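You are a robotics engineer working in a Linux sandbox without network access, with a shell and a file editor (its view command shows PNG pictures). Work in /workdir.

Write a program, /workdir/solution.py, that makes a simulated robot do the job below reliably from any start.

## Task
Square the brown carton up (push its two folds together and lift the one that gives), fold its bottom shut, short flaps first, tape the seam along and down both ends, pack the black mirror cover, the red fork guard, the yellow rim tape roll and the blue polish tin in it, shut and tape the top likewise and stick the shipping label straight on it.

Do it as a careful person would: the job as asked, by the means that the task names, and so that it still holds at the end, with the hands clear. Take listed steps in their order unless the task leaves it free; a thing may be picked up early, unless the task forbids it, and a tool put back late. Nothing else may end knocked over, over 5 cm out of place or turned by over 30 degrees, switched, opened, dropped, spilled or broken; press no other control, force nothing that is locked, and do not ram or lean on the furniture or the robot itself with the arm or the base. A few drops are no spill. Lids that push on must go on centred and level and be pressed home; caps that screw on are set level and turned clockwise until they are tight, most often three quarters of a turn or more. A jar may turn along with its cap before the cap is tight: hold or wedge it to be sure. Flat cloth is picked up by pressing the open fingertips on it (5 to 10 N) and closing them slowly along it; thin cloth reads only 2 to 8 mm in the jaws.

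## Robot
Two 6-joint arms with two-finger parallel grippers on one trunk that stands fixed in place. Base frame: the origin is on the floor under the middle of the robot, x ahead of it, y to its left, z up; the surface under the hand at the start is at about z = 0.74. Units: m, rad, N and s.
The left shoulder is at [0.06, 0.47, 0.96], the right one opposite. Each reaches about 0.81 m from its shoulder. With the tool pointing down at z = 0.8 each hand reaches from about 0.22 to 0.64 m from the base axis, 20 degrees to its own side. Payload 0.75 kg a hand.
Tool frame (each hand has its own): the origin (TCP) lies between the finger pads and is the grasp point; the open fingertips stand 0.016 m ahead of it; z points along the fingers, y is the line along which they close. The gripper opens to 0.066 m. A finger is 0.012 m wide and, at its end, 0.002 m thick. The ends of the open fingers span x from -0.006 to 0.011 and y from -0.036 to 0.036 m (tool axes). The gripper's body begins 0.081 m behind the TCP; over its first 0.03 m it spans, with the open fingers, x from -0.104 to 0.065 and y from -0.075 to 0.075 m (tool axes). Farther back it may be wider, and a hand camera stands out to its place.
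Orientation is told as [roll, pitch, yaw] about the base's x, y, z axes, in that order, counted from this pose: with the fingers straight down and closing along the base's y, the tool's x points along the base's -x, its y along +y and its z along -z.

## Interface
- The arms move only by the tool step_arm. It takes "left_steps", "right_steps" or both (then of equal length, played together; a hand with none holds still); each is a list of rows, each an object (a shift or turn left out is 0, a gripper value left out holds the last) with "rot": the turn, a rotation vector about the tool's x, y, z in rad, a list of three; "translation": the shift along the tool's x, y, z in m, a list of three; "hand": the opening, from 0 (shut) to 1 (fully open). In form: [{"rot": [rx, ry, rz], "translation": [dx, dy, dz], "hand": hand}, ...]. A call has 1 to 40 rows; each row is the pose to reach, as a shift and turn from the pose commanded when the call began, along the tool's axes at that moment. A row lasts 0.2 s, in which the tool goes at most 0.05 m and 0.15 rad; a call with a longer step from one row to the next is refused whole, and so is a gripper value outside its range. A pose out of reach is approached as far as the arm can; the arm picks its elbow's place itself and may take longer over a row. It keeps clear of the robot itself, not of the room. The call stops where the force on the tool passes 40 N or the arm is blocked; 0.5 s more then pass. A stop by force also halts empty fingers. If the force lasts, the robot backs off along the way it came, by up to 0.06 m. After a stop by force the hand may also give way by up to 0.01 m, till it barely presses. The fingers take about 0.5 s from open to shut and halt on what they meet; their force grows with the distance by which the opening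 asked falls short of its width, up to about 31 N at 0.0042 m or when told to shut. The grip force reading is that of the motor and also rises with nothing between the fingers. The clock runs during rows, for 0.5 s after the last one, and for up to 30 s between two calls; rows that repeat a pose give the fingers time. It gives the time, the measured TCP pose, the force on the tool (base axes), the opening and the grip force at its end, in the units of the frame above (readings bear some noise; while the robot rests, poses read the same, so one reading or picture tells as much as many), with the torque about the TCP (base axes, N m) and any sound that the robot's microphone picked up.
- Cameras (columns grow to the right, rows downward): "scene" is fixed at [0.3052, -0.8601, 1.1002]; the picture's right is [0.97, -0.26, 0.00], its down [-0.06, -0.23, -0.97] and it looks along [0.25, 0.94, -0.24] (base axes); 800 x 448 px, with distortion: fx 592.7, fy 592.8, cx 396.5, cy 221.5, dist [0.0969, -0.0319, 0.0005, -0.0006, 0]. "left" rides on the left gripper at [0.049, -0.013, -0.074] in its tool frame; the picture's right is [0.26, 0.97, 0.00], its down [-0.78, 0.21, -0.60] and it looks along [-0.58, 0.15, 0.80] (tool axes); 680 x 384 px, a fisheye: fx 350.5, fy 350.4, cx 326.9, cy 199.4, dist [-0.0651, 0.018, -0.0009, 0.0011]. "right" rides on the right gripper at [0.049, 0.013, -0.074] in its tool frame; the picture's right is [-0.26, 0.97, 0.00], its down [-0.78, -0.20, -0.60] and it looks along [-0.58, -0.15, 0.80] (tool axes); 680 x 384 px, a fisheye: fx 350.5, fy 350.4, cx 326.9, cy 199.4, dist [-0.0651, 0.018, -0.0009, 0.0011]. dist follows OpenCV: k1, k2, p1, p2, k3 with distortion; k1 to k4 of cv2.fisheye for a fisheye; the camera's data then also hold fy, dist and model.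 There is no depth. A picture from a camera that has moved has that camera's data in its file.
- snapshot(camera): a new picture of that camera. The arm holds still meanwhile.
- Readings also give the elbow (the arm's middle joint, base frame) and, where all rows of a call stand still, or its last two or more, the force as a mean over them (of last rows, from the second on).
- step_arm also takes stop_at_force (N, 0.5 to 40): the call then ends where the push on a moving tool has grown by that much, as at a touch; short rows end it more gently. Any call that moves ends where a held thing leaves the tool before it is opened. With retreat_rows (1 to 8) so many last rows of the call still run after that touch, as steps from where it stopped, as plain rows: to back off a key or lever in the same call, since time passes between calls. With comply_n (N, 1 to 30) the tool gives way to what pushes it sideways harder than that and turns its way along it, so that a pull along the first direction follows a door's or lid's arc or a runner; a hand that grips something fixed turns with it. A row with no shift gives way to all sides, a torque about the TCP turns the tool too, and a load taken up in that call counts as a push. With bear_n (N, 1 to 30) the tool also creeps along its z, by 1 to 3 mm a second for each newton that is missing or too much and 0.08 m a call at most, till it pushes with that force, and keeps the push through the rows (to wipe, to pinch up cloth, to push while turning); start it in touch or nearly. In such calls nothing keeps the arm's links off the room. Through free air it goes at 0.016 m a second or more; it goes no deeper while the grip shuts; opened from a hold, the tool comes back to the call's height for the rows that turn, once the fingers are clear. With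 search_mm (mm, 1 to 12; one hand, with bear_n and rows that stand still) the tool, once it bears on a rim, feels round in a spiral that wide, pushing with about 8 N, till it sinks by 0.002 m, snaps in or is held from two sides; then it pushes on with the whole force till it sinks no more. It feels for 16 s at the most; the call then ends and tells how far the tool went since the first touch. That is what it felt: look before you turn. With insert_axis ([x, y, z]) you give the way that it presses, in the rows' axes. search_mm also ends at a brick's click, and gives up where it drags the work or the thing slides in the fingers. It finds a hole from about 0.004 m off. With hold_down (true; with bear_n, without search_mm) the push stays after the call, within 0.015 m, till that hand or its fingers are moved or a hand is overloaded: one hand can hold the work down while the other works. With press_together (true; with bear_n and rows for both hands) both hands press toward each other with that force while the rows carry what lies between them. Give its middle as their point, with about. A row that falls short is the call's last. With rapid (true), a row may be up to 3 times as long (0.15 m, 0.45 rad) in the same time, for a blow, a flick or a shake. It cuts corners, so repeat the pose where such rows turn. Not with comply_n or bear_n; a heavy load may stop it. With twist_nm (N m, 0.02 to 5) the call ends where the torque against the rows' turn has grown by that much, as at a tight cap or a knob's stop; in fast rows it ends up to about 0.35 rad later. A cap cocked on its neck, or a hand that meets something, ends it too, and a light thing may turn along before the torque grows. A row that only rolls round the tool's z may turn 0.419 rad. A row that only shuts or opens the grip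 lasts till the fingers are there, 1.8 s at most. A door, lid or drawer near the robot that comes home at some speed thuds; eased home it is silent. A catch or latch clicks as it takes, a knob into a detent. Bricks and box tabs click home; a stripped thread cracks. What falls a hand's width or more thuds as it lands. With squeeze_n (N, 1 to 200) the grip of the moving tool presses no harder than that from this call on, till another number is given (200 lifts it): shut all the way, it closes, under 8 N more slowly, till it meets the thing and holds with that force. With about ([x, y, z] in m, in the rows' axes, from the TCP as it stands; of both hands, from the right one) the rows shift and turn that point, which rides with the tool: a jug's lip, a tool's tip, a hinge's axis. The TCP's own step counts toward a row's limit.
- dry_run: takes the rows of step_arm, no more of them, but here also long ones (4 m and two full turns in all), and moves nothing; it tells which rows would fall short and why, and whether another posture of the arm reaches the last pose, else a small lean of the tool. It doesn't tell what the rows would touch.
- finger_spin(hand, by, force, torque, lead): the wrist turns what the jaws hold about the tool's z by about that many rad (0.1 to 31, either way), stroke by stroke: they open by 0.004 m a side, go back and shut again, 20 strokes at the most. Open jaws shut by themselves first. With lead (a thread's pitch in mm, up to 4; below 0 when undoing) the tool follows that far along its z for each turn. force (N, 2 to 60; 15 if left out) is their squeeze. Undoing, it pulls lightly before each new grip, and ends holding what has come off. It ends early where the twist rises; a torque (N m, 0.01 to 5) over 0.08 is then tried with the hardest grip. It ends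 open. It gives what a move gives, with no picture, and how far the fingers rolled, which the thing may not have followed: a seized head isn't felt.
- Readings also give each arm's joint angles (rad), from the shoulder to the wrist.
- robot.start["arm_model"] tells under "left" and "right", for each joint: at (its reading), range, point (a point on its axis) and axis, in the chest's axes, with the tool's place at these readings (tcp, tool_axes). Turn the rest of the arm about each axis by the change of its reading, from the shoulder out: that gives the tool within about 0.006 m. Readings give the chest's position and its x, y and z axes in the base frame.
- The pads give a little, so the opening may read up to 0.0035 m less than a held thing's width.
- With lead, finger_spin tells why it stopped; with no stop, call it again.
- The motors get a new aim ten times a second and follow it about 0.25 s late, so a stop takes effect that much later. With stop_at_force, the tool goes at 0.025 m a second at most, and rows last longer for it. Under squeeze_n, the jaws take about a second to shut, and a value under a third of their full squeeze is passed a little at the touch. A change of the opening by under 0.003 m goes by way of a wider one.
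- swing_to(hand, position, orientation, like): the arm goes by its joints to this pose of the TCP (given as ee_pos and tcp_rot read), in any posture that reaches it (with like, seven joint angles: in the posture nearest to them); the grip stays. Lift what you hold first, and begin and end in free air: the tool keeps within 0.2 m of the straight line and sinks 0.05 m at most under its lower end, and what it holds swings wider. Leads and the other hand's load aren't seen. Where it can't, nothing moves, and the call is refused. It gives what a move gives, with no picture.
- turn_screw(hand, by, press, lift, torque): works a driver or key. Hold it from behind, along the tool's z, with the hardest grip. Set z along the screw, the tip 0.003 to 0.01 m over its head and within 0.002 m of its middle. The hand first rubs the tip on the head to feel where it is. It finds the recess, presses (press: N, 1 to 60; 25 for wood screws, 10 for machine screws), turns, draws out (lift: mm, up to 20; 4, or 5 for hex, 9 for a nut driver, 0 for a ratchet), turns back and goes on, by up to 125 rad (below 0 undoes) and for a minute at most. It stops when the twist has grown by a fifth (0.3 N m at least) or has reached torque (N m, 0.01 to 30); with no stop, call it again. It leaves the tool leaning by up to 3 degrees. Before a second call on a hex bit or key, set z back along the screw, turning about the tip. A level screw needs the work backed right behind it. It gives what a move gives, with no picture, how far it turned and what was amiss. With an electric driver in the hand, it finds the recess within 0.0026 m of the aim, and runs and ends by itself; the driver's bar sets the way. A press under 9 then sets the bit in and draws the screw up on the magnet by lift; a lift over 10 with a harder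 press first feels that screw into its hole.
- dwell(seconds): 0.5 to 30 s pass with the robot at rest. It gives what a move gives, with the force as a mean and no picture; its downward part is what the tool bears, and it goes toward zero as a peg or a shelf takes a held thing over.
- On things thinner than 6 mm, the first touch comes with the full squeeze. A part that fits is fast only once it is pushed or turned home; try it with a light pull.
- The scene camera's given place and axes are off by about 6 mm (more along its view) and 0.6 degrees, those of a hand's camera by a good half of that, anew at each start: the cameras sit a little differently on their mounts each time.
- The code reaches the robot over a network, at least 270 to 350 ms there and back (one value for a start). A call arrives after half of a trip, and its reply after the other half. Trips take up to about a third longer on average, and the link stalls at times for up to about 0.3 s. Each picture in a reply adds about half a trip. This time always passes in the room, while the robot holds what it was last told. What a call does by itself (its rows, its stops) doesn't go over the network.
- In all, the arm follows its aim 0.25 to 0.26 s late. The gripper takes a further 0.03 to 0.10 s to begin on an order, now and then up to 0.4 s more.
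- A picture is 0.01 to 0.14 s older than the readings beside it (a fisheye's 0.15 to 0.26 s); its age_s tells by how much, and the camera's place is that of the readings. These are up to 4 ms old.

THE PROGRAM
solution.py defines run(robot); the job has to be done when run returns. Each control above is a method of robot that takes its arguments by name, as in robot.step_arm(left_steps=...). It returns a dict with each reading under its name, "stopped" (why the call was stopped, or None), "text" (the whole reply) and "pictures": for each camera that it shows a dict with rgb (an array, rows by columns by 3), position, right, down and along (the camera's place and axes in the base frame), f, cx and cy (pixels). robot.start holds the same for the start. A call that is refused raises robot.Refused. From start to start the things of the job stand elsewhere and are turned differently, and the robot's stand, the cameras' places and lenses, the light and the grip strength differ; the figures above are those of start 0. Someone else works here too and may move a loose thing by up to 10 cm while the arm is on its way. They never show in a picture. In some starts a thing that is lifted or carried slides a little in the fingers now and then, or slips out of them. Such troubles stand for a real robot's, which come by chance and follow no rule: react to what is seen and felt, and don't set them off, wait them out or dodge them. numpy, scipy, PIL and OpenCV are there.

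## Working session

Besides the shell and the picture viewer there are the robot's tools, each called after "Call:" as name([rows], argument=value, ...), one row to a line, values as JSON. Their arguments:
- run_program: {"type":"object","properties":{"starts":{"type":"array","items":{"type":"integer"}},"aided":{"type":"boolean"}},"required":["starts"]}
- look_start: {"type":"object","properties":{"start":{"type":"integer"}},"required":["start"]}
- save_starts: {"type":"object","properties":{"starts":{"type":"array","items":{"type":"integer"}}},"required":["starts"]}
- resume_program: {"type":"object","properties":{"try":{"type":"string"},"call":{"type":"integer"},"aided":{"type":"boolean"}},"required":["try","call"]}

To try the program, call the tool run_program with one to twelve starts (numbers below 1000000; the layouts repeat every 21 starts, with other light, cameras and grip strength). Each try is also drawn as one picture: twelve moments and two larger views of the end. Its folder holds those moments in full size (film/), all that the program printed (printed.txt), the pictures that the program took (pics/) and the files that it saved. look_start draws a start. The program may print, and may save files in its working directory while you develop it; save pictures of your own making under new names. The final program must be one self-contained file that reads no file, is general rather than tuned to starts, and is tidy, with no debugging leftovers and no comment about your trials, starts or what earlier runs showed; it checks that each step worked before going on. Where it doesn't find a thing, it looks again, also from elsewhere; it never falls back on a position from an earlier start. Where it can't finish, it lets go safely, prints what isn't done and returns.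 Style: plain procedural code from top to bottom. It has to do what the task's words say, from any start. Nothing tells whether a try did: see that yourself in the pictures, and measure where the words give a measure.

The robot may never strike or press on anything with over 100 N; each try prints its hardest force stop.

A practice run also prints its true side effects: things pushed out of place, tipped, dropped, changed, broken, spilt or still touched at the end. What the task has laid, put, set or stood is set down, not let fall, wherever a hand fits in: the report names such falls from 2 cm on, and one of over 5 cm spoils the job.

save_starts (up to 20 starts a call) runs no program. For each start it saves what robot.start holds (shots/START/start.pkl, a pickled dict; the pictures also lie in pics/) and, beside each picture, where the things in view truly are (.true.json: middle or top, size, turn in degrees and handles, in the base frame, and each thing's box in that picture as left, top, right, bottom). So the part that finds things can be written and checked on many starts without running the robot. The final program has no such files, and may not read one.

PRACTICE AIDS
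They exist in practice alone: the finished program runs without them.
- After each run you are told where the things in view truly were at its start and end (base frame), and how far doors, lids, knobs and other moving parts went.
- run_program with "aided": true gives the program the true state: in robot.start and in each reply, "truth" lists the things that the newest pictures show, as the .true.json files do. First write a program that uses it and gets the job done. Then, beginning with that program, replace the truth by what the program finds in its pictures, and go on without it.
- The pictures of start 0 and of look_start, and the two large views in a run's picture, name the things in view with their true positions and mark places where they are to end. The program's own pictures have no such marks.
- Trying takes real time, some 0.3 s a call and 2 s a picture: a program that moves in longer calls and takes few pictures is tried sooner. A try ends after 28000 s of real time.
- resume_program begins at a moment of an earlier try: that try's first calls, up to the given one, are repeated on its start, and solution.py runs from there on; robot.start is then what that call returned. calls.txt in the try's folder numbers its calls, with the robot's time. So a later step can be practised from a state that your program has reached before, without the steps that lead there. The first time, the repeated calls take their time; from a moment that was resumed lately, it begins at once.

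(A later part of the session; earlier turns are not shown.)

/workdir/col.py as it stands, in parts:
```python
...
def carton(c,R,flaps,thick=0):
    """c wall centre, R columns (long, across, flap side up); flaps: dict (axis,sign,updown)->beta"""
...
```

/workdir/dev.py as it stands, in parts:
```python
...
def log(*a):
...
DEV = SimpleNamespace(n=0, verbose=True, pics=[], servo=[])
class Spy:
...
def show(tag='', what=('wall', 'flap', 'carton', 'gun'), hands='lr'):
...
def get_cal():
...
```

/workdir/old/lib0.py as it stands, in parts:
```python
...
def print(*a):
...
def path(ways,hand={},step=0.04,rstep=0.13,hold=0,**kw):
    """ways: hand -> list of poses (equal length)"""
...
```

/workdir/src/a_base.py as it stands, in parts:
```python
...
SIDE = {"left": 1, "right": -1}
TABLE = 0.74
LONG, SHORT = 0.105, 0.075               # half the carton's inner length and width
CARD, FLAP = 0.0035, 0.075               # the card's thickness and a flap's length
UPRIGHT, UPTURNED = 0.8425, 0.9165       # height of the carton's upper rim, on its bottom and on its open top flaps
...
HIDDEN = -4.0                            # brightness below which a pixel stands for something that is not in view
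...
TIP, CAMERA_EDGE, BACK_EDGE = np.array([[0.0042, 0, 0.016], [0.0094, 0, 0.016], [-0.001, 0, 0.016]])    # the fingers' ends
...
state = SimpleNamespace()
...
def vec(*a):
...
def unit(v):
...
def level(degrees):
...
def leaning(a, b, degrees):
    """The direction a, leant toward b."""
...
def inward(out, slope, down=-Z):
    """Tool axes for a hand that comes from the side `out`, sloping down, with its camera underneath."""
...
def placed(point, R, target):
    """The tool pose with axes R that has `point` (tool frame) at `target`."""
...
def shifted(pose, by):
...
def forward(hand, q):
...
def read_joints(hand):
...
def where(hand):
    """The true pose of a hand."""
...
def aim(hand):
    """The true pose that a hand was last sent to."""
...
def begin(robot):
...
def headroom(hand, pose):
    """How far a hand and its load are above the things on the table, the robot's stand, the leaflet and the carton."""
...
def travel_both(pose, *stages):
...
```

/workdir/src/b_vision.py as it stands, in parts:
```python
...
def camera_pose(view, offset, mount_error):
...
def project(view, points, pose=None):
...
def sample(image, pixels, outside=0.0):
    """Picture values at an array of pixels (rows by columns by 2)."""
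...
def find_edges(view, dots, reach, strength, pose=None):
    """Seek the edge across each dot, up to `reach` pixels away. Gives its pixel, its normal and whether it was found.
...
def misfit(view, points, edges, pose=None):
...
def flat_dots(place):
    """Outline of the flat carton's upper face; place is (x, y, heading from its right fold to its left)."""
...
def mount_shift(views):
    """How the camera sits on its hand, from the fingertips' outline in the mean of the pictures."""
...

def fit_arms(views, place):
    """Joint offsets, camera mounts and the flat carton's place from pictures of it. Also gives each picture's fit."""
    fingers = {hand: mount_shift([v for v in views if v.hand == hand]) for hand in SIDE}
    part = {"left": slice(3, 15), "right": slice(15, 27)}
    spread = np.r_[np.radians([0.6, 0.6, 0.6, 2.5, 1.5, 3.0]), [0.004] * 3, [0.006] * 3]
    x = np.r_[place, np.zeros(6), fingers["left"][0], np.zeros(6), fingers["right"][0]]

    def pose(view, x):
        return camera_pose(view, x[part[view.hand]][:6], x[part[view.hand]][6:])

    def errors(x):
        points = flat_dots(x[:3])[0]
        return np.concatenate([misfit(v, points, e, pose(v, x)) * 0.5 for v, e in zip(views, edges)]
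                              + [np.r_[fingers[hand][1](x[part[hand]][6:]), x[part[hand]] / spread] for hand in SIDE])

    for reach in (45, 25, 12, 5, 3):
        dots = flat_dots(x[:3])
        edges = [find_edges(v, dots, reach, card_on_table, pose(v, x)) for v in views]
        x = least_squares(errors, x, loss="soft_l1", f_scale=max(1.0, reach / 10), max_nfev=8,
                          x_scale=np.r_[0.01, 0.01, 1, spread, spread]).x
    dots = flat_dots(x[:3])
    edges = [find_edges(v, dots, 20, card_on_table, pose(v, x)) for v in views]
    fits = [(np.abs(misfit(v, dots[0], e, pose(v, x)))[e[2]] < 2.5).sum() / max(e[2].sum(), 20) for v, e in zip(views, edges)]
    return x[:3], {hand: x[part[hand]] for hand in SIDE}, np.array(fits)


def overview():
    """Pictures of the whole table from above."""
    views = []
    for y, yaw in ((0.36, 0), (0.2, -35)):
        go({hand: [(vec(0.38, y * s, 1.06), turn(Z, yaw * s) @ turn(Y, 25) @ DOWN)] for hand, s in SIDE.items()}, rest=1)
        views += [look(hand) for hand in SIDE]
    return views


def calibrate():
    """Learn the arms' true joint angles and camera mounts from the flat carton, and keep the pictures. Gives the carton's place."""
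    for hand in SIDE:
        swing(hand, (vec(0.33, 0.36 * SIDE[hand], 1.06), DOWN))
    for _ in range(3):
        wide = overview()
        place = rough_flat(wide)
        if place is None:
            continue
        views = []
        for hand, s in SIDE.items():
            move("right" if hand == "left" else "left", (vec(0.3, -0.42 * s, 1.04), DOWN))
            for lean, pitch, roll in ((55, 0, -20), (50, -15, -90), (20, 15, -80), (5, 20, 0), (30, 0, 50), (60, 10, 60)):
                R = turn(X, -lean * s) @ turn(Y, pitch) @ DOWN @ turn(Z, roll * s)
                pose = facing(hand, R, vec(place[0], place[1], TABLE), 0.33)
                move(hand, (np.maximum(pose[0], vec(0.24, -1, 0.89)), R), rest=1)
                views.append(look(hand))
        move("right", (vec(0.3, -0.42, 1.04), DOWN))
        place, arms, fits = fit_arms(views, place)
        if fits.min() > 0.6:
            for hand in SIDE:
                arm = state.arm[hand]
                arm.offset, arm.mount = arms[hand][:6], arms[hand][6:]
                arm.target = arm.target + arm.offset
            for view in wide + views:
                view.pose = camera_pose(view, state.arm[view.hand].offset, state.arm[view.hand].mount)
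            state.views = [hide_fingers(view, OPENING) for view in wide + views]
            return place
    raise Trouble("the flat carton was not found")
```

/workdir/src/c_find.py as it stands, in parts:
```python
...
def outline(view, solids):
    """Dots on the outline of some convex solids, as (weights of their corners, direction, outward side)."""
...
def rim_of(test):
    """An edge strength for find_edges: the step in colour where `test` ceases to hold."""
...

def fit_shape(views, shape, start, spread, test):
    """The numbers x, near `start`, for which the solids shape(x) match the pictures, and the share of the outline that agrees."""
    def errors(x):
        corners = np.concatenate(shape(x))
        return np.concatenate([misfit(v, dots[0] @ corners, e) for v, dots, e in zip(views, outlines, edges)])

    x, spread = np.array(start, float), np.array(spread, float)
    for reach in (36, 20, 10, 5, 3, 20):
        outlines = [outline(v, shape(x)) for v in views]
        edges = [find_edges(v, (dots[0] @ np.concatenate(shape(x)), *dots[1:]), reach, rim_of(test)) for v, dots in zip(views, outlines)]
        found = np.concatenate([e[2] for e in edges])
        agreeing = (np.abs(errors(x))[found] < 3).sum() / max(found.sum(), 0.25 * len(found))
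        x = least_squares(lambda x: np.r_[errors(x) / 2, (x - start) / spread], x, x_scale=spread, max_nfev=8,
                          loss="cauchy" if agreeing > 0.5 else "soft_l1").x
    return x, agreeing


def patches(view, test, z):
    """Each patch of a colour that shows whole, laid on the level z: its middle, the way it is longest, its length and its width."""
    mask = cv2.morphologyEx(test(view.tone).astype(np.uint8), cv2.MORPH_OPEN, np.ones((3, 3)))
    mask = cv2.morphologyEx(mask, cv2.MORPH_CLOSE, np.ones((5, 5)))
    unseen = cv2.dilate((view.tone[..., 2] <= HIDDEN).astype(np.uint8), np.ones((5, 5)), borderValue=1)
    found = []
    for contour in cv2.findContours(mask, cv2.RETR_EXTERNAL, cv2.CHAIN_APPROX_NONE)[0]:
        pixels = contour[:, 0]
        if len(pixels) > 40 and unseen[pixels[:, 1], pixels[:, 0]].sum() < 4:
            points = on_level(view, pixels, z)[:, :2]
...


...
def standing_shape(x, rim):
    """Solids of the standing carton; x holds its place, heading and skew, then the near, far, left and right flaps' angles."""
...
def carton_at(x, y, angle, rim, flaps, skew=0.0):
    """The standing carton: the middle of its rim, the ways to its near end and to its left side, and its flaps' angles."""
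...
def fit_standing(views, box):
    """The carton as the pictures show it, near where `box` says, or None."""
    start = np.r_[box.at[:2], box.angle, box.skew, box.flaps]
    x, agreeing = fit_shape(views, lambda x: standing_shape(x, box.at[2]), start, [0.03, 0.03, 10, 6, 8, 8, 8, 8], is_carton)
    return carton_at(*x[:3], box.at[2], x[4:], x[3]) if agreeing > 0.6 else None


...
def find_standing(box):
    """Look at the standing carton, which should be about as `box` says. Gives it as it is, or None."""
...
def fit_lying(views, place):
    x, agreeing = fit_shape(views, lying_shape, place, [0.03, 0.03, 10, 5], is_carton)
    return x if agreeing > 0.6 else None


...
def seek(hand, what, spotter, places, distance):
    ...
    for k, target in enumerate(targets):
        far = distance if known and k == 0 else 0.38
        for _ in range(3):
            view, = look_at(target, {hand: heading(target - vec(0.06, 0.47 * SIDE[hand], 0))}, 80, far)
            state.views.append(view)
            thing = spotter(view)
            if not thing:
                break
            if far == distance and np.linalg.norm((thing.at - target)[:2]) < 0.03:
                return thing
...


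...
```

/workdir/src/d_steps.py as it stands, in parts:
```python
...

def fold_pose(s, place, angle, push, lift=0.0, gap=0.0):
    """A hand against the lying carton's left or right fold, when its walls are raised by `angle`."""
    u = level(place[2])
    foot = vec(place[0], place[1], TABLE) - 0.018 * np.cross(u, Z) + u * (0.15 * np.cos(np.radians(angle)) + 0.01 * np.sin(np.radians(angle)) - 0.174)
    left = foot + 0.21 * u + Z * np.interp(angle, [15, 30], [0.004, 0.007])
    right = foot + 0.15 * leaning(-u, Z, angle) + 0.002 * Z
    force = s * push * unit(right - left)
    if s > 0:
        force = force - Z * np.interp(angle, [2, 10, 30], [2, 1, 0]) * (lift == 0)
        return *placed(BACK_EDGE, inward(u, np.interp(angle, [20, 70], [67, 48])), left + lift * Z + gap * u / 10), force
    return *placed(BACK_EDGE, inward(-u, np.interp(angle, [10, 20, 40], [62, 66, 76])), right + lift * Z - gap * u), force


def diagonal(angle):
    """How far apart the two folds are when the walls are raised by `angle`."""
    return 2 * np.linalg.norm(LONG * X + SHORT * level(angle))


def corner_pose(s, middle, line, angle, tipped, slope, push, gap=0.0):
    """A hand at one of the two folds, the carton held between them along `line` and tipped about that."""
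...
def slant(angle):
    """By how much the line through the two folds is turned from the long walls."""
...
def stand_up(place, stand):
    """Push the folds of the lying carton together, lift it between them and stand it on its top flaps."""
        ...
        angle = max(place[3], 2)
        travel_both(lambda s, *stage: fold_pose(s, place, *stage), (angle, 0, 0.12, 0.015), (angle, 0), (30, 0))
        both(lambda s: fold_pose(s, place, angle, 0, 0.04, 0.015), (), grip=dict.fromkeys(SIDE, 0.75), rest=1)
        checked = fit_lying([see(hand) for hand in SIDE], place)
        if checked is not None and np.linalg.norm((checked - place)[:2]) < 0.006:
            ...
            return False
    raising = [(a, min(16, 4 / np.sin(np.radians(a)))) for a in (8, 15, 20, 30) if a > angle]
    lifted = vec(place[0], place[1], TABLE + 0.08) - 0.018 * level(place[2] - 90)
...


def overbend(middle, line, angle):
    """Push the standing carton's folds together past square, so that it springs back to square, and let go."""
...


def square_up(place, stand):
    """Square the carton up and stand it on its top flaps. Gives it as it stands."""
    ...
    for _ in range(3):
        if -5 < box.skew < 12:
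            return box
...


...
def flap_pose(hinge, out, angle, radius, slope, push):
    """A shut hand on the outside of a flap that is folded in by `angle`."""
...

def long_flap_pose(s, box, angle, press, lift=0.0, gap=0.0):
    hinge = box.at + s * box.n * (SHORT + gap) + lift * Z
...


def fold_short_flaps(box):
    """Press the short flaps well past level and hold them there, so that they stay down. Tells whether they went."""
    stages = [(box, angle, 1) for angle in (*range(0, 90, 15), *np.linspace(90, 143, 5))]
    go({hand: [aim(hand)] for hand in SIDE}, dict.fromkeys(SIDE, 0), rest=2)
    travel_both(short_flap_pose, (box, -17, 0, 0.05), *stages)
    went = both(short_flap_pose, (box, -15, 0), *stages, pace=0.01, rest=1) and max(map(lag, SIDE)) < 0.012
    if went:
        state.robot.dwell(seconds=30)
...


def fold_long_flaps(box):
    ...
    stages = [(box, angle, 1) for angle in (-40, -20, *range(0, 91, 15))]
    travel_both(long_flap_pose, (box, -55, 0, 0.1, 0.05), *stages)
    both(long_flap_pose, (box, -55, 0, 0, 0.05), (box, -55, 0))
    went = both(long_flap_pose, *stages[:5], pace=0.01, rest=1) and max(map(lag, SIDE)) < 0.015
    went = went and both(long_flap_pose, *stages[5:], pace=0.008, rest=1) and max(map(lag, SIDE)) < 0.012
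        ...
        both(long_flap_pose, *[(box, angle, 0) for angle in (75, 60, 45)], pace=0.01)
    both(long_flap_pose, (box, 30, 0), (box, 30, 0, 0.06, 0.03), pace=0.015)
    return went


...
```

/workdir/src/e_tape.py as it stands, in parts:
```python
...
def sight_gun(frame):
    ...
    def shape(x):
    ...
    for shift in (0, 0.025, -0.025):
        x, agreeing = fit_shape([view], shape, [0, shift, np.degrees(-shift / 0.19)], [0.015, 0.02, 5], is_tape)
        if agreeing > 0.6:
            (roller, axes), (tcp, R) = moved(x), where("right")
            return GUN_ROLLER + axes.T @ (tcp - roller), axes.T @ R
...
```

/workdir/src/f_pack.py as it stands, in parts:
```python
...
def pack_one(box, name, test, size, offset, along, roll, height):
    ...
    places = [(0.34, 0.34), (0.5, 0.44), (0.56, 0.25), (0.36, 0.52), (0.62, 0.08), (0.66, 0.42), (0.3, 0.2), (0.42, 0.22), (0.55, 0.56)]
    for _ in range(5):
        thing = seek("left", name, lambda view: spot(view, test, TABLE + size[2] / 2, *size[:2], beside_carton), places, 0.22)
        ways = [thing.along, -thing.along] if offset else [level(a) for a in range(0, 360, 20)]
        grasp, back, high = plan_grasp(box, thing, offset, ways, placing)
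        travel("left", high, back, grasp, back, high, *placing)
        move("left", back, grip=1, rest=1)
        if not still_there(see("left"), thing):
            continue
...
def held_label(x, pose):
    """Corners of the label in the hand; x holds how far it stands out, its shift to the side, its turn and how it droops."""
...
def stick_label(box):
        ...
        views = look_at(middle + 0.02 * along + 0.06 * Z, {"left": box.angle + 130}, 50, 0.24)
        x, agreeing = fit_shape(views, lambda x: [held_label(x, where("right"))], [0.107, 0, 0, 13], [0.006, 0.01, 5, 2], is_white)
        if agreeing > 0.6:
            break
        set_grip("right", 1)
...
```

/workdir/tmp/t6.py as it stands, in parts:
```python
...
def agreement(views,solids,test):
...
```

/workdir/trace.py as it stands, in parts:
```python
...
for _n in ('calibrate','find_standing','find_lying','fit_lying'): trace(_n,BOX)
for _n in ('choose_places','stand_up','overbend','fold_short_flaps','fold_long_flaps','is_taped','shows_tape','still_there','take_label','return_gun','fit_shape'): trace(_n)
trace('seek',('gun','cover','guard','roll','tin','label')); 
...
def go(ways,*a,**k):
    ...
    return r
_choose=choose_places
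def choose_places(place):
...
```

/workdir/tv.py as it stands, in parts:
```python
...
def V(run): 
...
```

View /workdir/tmp/m1.png

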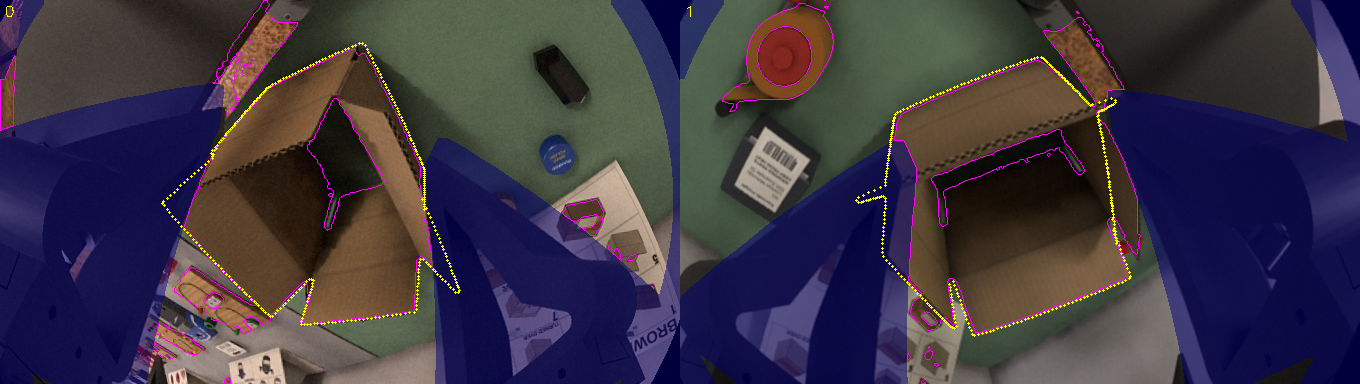

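```bash
cd /workdir; python3 - <<'EOF'
def edit(p,*pairs):
    s=open(p).read()
    for a,b in zip(pairs[::2],pairs[1::2]):
        assert s.count(a)>=1,(p,a)
        s=s.replace(a,b)
    open(p,'w').write(s)
open('ed.py','w').write('''def edit(p,*pairs):
    p='/workdir/'+p
    s=open(p).read()
    for a,b in zip(pairs[::2],pairs[1::2]):
        assert s.count(a)>=1,(p,a)
        s=s.replace(a,b)
    open(p,'w').write(s)
def swap(p,start,end,new):
    p='/workdir/'+p
    s=open(p).read(); a=s.index(start); b=s.index(end,a+1) if end else len(s)
    open(p,'w').write(s[:a]+new+s[b:])
''')
from ed import *
swap('src/c_find.py','def fit_shape(','def patches(','''def agreement(views, solids, test):
    """The share of the solids' outline along which the pictures show the right colour inside and another outside."""
    good = bad = dots = 0
    for view in views:
        weights, _, out = outline(view, solids)
        points = weights @ np.concatenate(solids)
        middle = project(view, points)
        step = project(view, points + out * 1e-4) - middle
        step *= 4 / np.linalg.norm(step, axis=1, keepdims=True)
        inside, outside = sample(view.tone, np.array([middle - step, middle + step]), -9.0)
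        good += (test(inside) & ~test(outside) & (outside[:, 2] > HIDDEN)).sum()
        bad += (test(outside) | ~test(inside) & (inside[:, 2] > -0.7)).sum()
        dots += len(points)
    return good / max(good + bad, 0.3 * dots)


def fit_shape(views, shape, start, spread, test):
    """The numbers x, near `start`, for which the solids shape(x) match the pictures, or None."""
    def errors(x):
        corners = np.concatenate(shape(x))
        return np.concatenate([misfit(v, dots[0] @ corners, e) for v, dots, e in zip(views, outlines, edges)])

    x, spread = np.array(start, float), np.array(spread, float)
    for reach in (36, 20, 10, 5, 3):
        outlines = [outline(v, shape(x)) for v in views]
        edges = [find_edges(v, (dots[0] @ np.concatenate(shape(x)), *dots[1:]), reach, rim_of(test)) for v, dots in zip(views, outlines)]
        x = least_squares(lambda x: np.r_[errors(x) / 2, 3 * (x - start) / spread], x, x_scale=spread, max_nfev=8,
                          loss="soft_l1" if reach > 10 else "cauchy").x
    return x if agreement(views, shape(x), test) > 0.68 else None


''')
edit('src/c_find.py','''    x, agreeing = fit_shape(views, lambda x: standing_shape(x, box.at[2]), start, [0.03, 0.03, 10, 6, 8, 8, 8, 8], is_carton)
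    return carton_at(*x[:3], box.at[2], x[4:], x[3]) if agreeing > 0.6 else None
''','''    spread = np.r_[0.06, 0.06, 25, 15, np.where(np.abs(box.flaps) < 5, 2, 15)]
    x = fit_shape(views, lambda x: standing_shape(x, box.at[2]), start, spread, is_carton)
    return None if x is None else carton_at(*x[:3], box.at[2], x[4:], x[3])
''','''    x, agreeing = fit_shape(views, lying_shape, place, [0.03, 0.03, 10, 5], is_carton)
    return x if agreeing > 0.6 else None
''','''    return fit_shape(views, lying_shape, place, [0.06, 0.06, 25, 12], is_carton)
''','''    spread = np.r_[0.06, 0.06, 25, 15, np.where''','''    spread = np.r_[0.06, 0.06, 25, 15, np.where''')
# priors stay quadratic: use own robust weighting
edit('src/c_find.py','''        x = least_squares(lambda x: np.r_[errors(x) / 2, 3 * (x - start) / spread], x, x_scale=spread, max_nfev=8,
                          loss="soft_l1" if reach > 10 else "cauchy").x
''','''        x = least_squares(lambda x: np.r_[softened(errors(x) / 2), 3 * (x - start) / spread], x, x_scale=spread, max_nfev=8).x
''','''def fit_shape(''','''def softened(errors):
    """Errors whose squares grow only in proportion when they are large."""
    return errors / (1 + errors ** 2) ** 0.25


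def fit_shape(''')
edit('src/e_tape.py','''        x, agreeing = fit_shape([view], shape, [0, shift, np.degrees(-shift / 0.19)], [0.015, 0.02, 5], is_tape)
        if agreeing > 0.6:
''','''        x = fit_shape([view], shape, [0, shift, np.degrees(-shift / 0.19)], [0.04, 0.05, 12], is_tape)
        if x is not None:
''')
edit('src/f_pack.py','''        x, agreeing = fit_shape(views, lambda x: [held_label(x, where("right"))], [0.107, 0, 0, 13], [0.006, 0.01, 5, 2], is_white)
        if agreeing > 0.6:
''','''        x = fit_shape(views, lambda x: [held_label(x, where("right"))], [0.107, 0, 0, 13], [0.015, 0.025, 12, 4], is_white)
        if x is not None:
''')
# calibration with touches
swap('src/b_vision.py','def fit_arms(','def overview(','''def tip_height(hand, joints):
    """How far the lowest corner of the open fingers is above the table."""
    p, R = forward(hand, joints)
    return min((p + R @ (CAMERA_EDGE + s * 0.034 * Y))[2] for s in (1, -1)) - TABLE


def fit_arms(views, place, touches):
    """Learn joint offsets and camera mounts from pictures of the flat carton and from joint readings in touch with the table.

    Gives the carton's place, or None where a picture does not fit."""
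    fingers = {hand: mount_shift([v for v in views if v.hand == hand]) for hand in SIDE}
    part = {"left": slice(3, 15), "right": slice(15, 27)}
    spread = np.r_[np.radians([0.6, 0.6, 0.6, 2.5, 1.5, 3.0]), [0.004] * 3, [0.006] * 3]
    x = np.r_[place, np.zeros(6), fingers["left"][0], np.zeros(6), fingers["right"][0]]

    def pose(view, x):
        return camera_pose(view, x[part[view.hand]][:6], x[part[view.hand]][6:])

    def errors(x):
        points = flat_dots(x[:3])[0]
        return np.concatenate([misfit(v, points, e, pose(v, x)) * 0.5 for v, e in zip(views, edges)]
                              + [np.r_[fingers[hand][1](x[part[hand]][6:]), x[part[hand]] / spread] for hand in SIDE]
                              + [np.full(60, tip_height(hand, joints + x[part[hand]][:6]) / 0.001) for hand, joints in touches.items()])

    for reach in (45, 25, 12, 5, 3):
        dots = flat_dots(x[:3])
        edges = [find_edges(v, dots, reach, card_on_table, pose(v, x)) for v in views]
        x = least_squares(errors, x, loss="soft_l1", f_scale=max(1.0, reach / 10), max_nfev=8,
                          x_scale=np.r_[0.01, 0.01, 1, spread, spread]).x
    dots = flat_dots(x[:3])
    for view in views:
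        found = find_edges(view, dots, 20, card_on_table, pose(view, x))
        if (np.abs(misfit(view, dots[0], found, pose(view, x)))[found[2]] < 2.5).sum() < 0.6 * max(found[2].sum(), 20):
            return None
    for hand, arm in state.arm.items():
        arm.target = arm.target + x[part[hand]][:6] - arm.offset
        arm.offset, arm.mount = x[part[hand]][:6], x[part[hand]][6:]
    return x[:3]


def table_pose(s, place, lift, push=0.0):
    """A hand on the table beside the flat carton's left or right fold."""
    out = s * level(place[2])
    return *placed(CAMERA_EDGE, inward(out, 65), vec(place[0], place[1], TABLE + lift) + 0.2 * out), -push * Z


def touch_table(place):
    """Each arm's joint readings with its fingertips on the table."""
    travel_both(table_pose, (place, 0.11), (place, 0))
    both(table_pose, (place, 0.015), grip=dict.fromkeys(SIDE, 1))
    both(table_pose, (place, 0.003), (place, 0, 8), pace=0.004, rest=1)
    touches = {hand: read_joints(hand) for hand in SIDE if abs(tip_height(hand, read_joints(hand) + state.arm[hand].offset)) < 0.009}
    both(table_pose, (place, 0.003), (place, 0.04), pace=0.012)
    return touches


''')
swap('src/b_vision.py','        place, arms, fits = fit_arms(views, place)','            for view in wide + views:','''        place = fit_arms(views, place, {})
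        if place is not None:
            place = fit_arms(views, place, touch_table(place))
        if place is not None:
''')
swap('src/d_steps.py','def fold_pose(','def diagonal(','''def fold_pose(s, place, angle, push, lift=0.0, gap=0.0):
    """A hand against the lying carton's left or right fold, when its walls are raised by `angle`."""
    u = level(place[2])
    foot = vec(place[0], place[1], TABLE) - 0.018 * np.cross(u, Z) + u * (0.15 * np.cos(np.radians(angle)) + 0.01 * np.sin(np.radians(angle)) - 0.174)
    left = foot + 0.21 * u + Z * np.interp(angle, [15, 30], [0.004, 0.007])
    right = foot + 0.15 * leaning(-u, Z, angle) + 0.003 * Z
    force = s * push * unit(right - left)
    if s > 0:
        force = force - Z * np.interp(angle, [2, 10, 30], [2, 1, 0]) * (lift == 0)
        return *placed(BACK_EDGE, inward(u, np.interp(angle, [20, 70], [67, 48])), left + lift * Z + gap * u / 10), force
    return *placed(BACK_EDGE, inward(-u, np.interp(angle, [10, 20, 40], [62, 66, 76])), right + lift * Z - gap * u), force


def give():
    """By how much the two hands have come nearer to each other than they were sent, as when they push on nothing."""
    return np.linalg.norm(aim("left")[0] - aim("right")[0]) - np.linalg.norm(where("left")[0] - where("right")[0])


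''')
swap('src/d_steps.py','    raising = [(a,','def overbend(','''    raising = [(place, a, min(16, 4 / np.sin(np.radians(a)))) for a in (8, 15, 20, 30) if a > angle]
    both(fold_pose, (place, angle, 0, 0.02, 0.015), (place, angle, 0, 0, 0.015), pace=0.008)
    both(fold_pose, (place, angle, 0), (place, angle, 6), pace=0.008)
    if not (both(fold_pose, *raising, (place, max(angle, 30), 8), pace=0.012, rest=1) and give() < 0.013):
        go({hand: [shifted(aim(hand), 0.03 * s * level(place[2]) + 0.02 * Z)] for hand, s in SIDE.items()}, pace=0.012)
        return False
    lifted = vec(place[0], place[1], TABLE + 0.08) - 0.018 * level(place[2] - 90)
    high = vec(stand[0], stand[1], TABLE + 0.2)
    tipping = [(high, stand[2], 60 + a / 3, a, 35 - a / 6, 5) for a in range(15, 91, 15)]
    return (both(corner_pose, (lifted, place[2], max(angle + 5, 45), 0, 55, 6), pace=0.012)
            and both(corner_pose, (high, stand[2], 60, 0, 35, 6), *tipping, pace=0.015)
            and both(corner_pose, (vec(stand[0], stand[1], TABLE + 0.146), stand[2], 90, 90, 20, 4), pace=0.012))


''')
edit('src/d_steps.py','''        travel_both(lambda s, *stage: fold_pose(s, place, *stage), (angle, 0, 0.12, 0.015), (angle, 0), (30, 0))
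        both(lambda s: fold_pose(s, place, angle, 0, 0.04, 0.015), (), grip=dict.fromkeys(SIDE, 0.75), rest=1)
''','''        if headroom("left", aim("left")) > 0:
            travel_both(fold_pose, (place, angle, 0, 0.12, 0.015), (place, angle, 0), (place, 30, 0))
        both(fold_pose, (place, angle, 0, 0.04, 0.015), grip=dict.fromkeys(SIDE, 0.75), rest=1)
''','''    for _ in range(3):
        stand_up(place, stand)
        overbend(vec(stand[0], stand[1], TABLE + 0.146), stand[2], bend)
        box = find_standing(carton_at(stand[0], stand[1], stand[2] - slant(90) + 180, UPTURNED, [0] * 4))
        if box:
            break
''','''    for _ in range(5):
        if stand_up(place, stand):
            overbend(vec(stand[0], stand[1], TABLE + 0.146), stand[2], bend)
            box = find_standing(carton_at(stand[0], stand[1], stand[2] - slant(90) + 180, UPTURNED, [0] * 4, 5))
            if box:
                break
''','if -5 < box.skew < 12:','if -5 < box.skew < 16:','''        if headroom("left", aim("left")) > 0:
            travel_both(fold_pose, (place, angle, 0, 0.12, 0.015), (place, angle, 0), (place, 30, 0))
''','''        if np.linalg.norm(aim("left")[0] - fold_pose(1, place, angle, 0, 0.04)[0]) > 0.04:
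            travel_both(fold_pose, (place, angle, 0, 0.12, 0.015), (place, angle, 0), (place, 30, 0))
''')
swap('src/d_steps.py','def long_flap_pose(','def fold_short_flaps(','''def long_flap_pose(s, box, angle, press, lift=0.0):
    """A shut hand on a long flap. While that leans out, the hand stands steep against its edge, so as not to lift the carton."""
    out = s * box.n
    hinge = box.at + out * SHORT + lift * Z
    if angle >= 0:
        return flap_pose(hinge, out, angle, np.interp(angle, [0, 90], [0.04, 0.046]), np.interp(angle, [0, 25], [67, 45]), 4.5 * press)
    return flap_pose(hinge - FLAP * np.sin(np.radians(angle)) * out + angle / 3000 * Z, out, 0, 0.04, 67, press * np.interp(angle, [-40, 0], [1, 4]))


''')
edit('src/d_steps.py','''    travel_both(long_flap_pose, (box, -55, 0, 0.1, 0.05), *stages)
    both(long_flap_pose, (box, -55, 0, 0, 0.05), (box, -55, 0))
''','''    go({hand: [aim(hand)] for hand in SIDE}, dict.fromkeys(SIDE, 0), rest=2)
    travel_both(long_flap_pose, (box, -70, 0, 0.06), *stages)
    both(long_flap_pose, (box, -70, 0))
''','''(box, 30, 0), (box, 30, 0, 0.06, 0.03), pace=0.015)''','''(box, 25, 0), (box, 20, 0, 0.06), pace=0.015)''')
edit('trace.py',"'return_gun','fit_shape'","'return_gun','fit_shape','agreement','give','fit_arms'",'_choose=choose_places','''_touch=touch_table
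def touch_table(place):
    r=_touch(place); log('  touch',{h:round(1000*tip_height(h,q+state.arm[h].offset),1) for h,q in r.items()},get_cal()); return r
_both=both
def both(pose,*a,**k):
    r=_both(pose,*a,**k)
    if pose.__name__ in getattr(DEV,'watch',()): show('   '+pose.__name__+str([x for x in a[-1] if np.isscalar(x)]),('right wall','left wall','back wall','flap','carton'))
    return r
_choose=choose_places''')
EOF
cat > exp.py <<'EOF'
def run(robot):
    DEV.last=robot.start; DEV.watch=('fold_pose','long_flap_pose')
    begin(Spy(robot)); state.gun_home=None
    place=calibrate(); log(get_cal())
    stand,site=choose_places(place)
    try: box=square_up(place,stand)
    except Trouble as t: print(t)
EOF
./mk; cat > tmp/t8.py <<'EOF'
import sys,re,time; sys.path.insert(0,'/workdir')
from tv import *
for r,n,b in (('054_start3',57,(0.36,0.02,234.5,UPTURNED,[0]*4)),('054_start3',69,(0.362,-0.02,158,UPTURNED,[0]*4)),('055_start4',70,(0.37,-0.02,158,UPTURNED,[0]*4,10)),('055_start4',70,(0.39,0.0,168,UPTURNED,[0]*4,10)),('055_start4',87,(0.37,-0.02,158,UPTURNED,[0,0,-38,-38])),('055_start4',100,(0.37,-0.02,158,UPTURNED,[88,88,-38,-38])),('054_start3',91,(0.362,-0.014,158,UPTURNED,[0,0,-38,-38])),('055_start6',110,(0.37,-0.02,158,UPTURNED,[88,88,-38,-38]))):
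    vs={int(v.f[-7:-4]):v for v in V(r) if int(v.f[-7:-4]) in (n-1,n)}
    t=time.time(); x=fit_standing([vs[n-1],vs[n]],carton_at(*b)); print(r,n,x and (x.at,round(x.angle,1),round(x.skew,1),x.flaps.round()),round(time.time()-t,1))
EOF
python3 tmp/t8.py
```

```text
054_start3 57 (array([0.358, 0.021, 0.916]), np.float64(235.1), np.float64(-2.5), array([-1.,  1.,  0.,  0.])) 0.4
054_start3 69 (array([ 0.352, -0.013,  0.916]), np.float64(157.9), np.float64(-9.9), array([-0., -0., -0., -1.])) 0.3
055_start4 70 (array([ 0.362, -0.013,  0.916]), np.float64(158.7), np.float64(2.2), array([-0.,  0., -1., -1.])) 0.4
055_start4 70 (array([ 0.362, -0.013,  0.916]), np.float64(158.7), np.float64(2.2), array([-0.,  0., -1., -1.])) 0.4
055_start4 87 (array([ 0.367, -0.02 ,  0.916]), np.float64(158.0), np.float64(0.5), array([ -1.,  -0., -33., -37.])) 0.2
055_start4 100 (array([ 0.365, -0.023,  0.916]), np.float64(157.4), np.float64(-0.6), array([ 85.,  86., -33., -36.])) 0.3
054_start3 91 (array([0.38 , 0.031, 0.916]), np.float64(154.1), np.float64(-9.1), array([ -0.,   0., -19., -39.])) 0.2
055_start6 110 None 0.3
```

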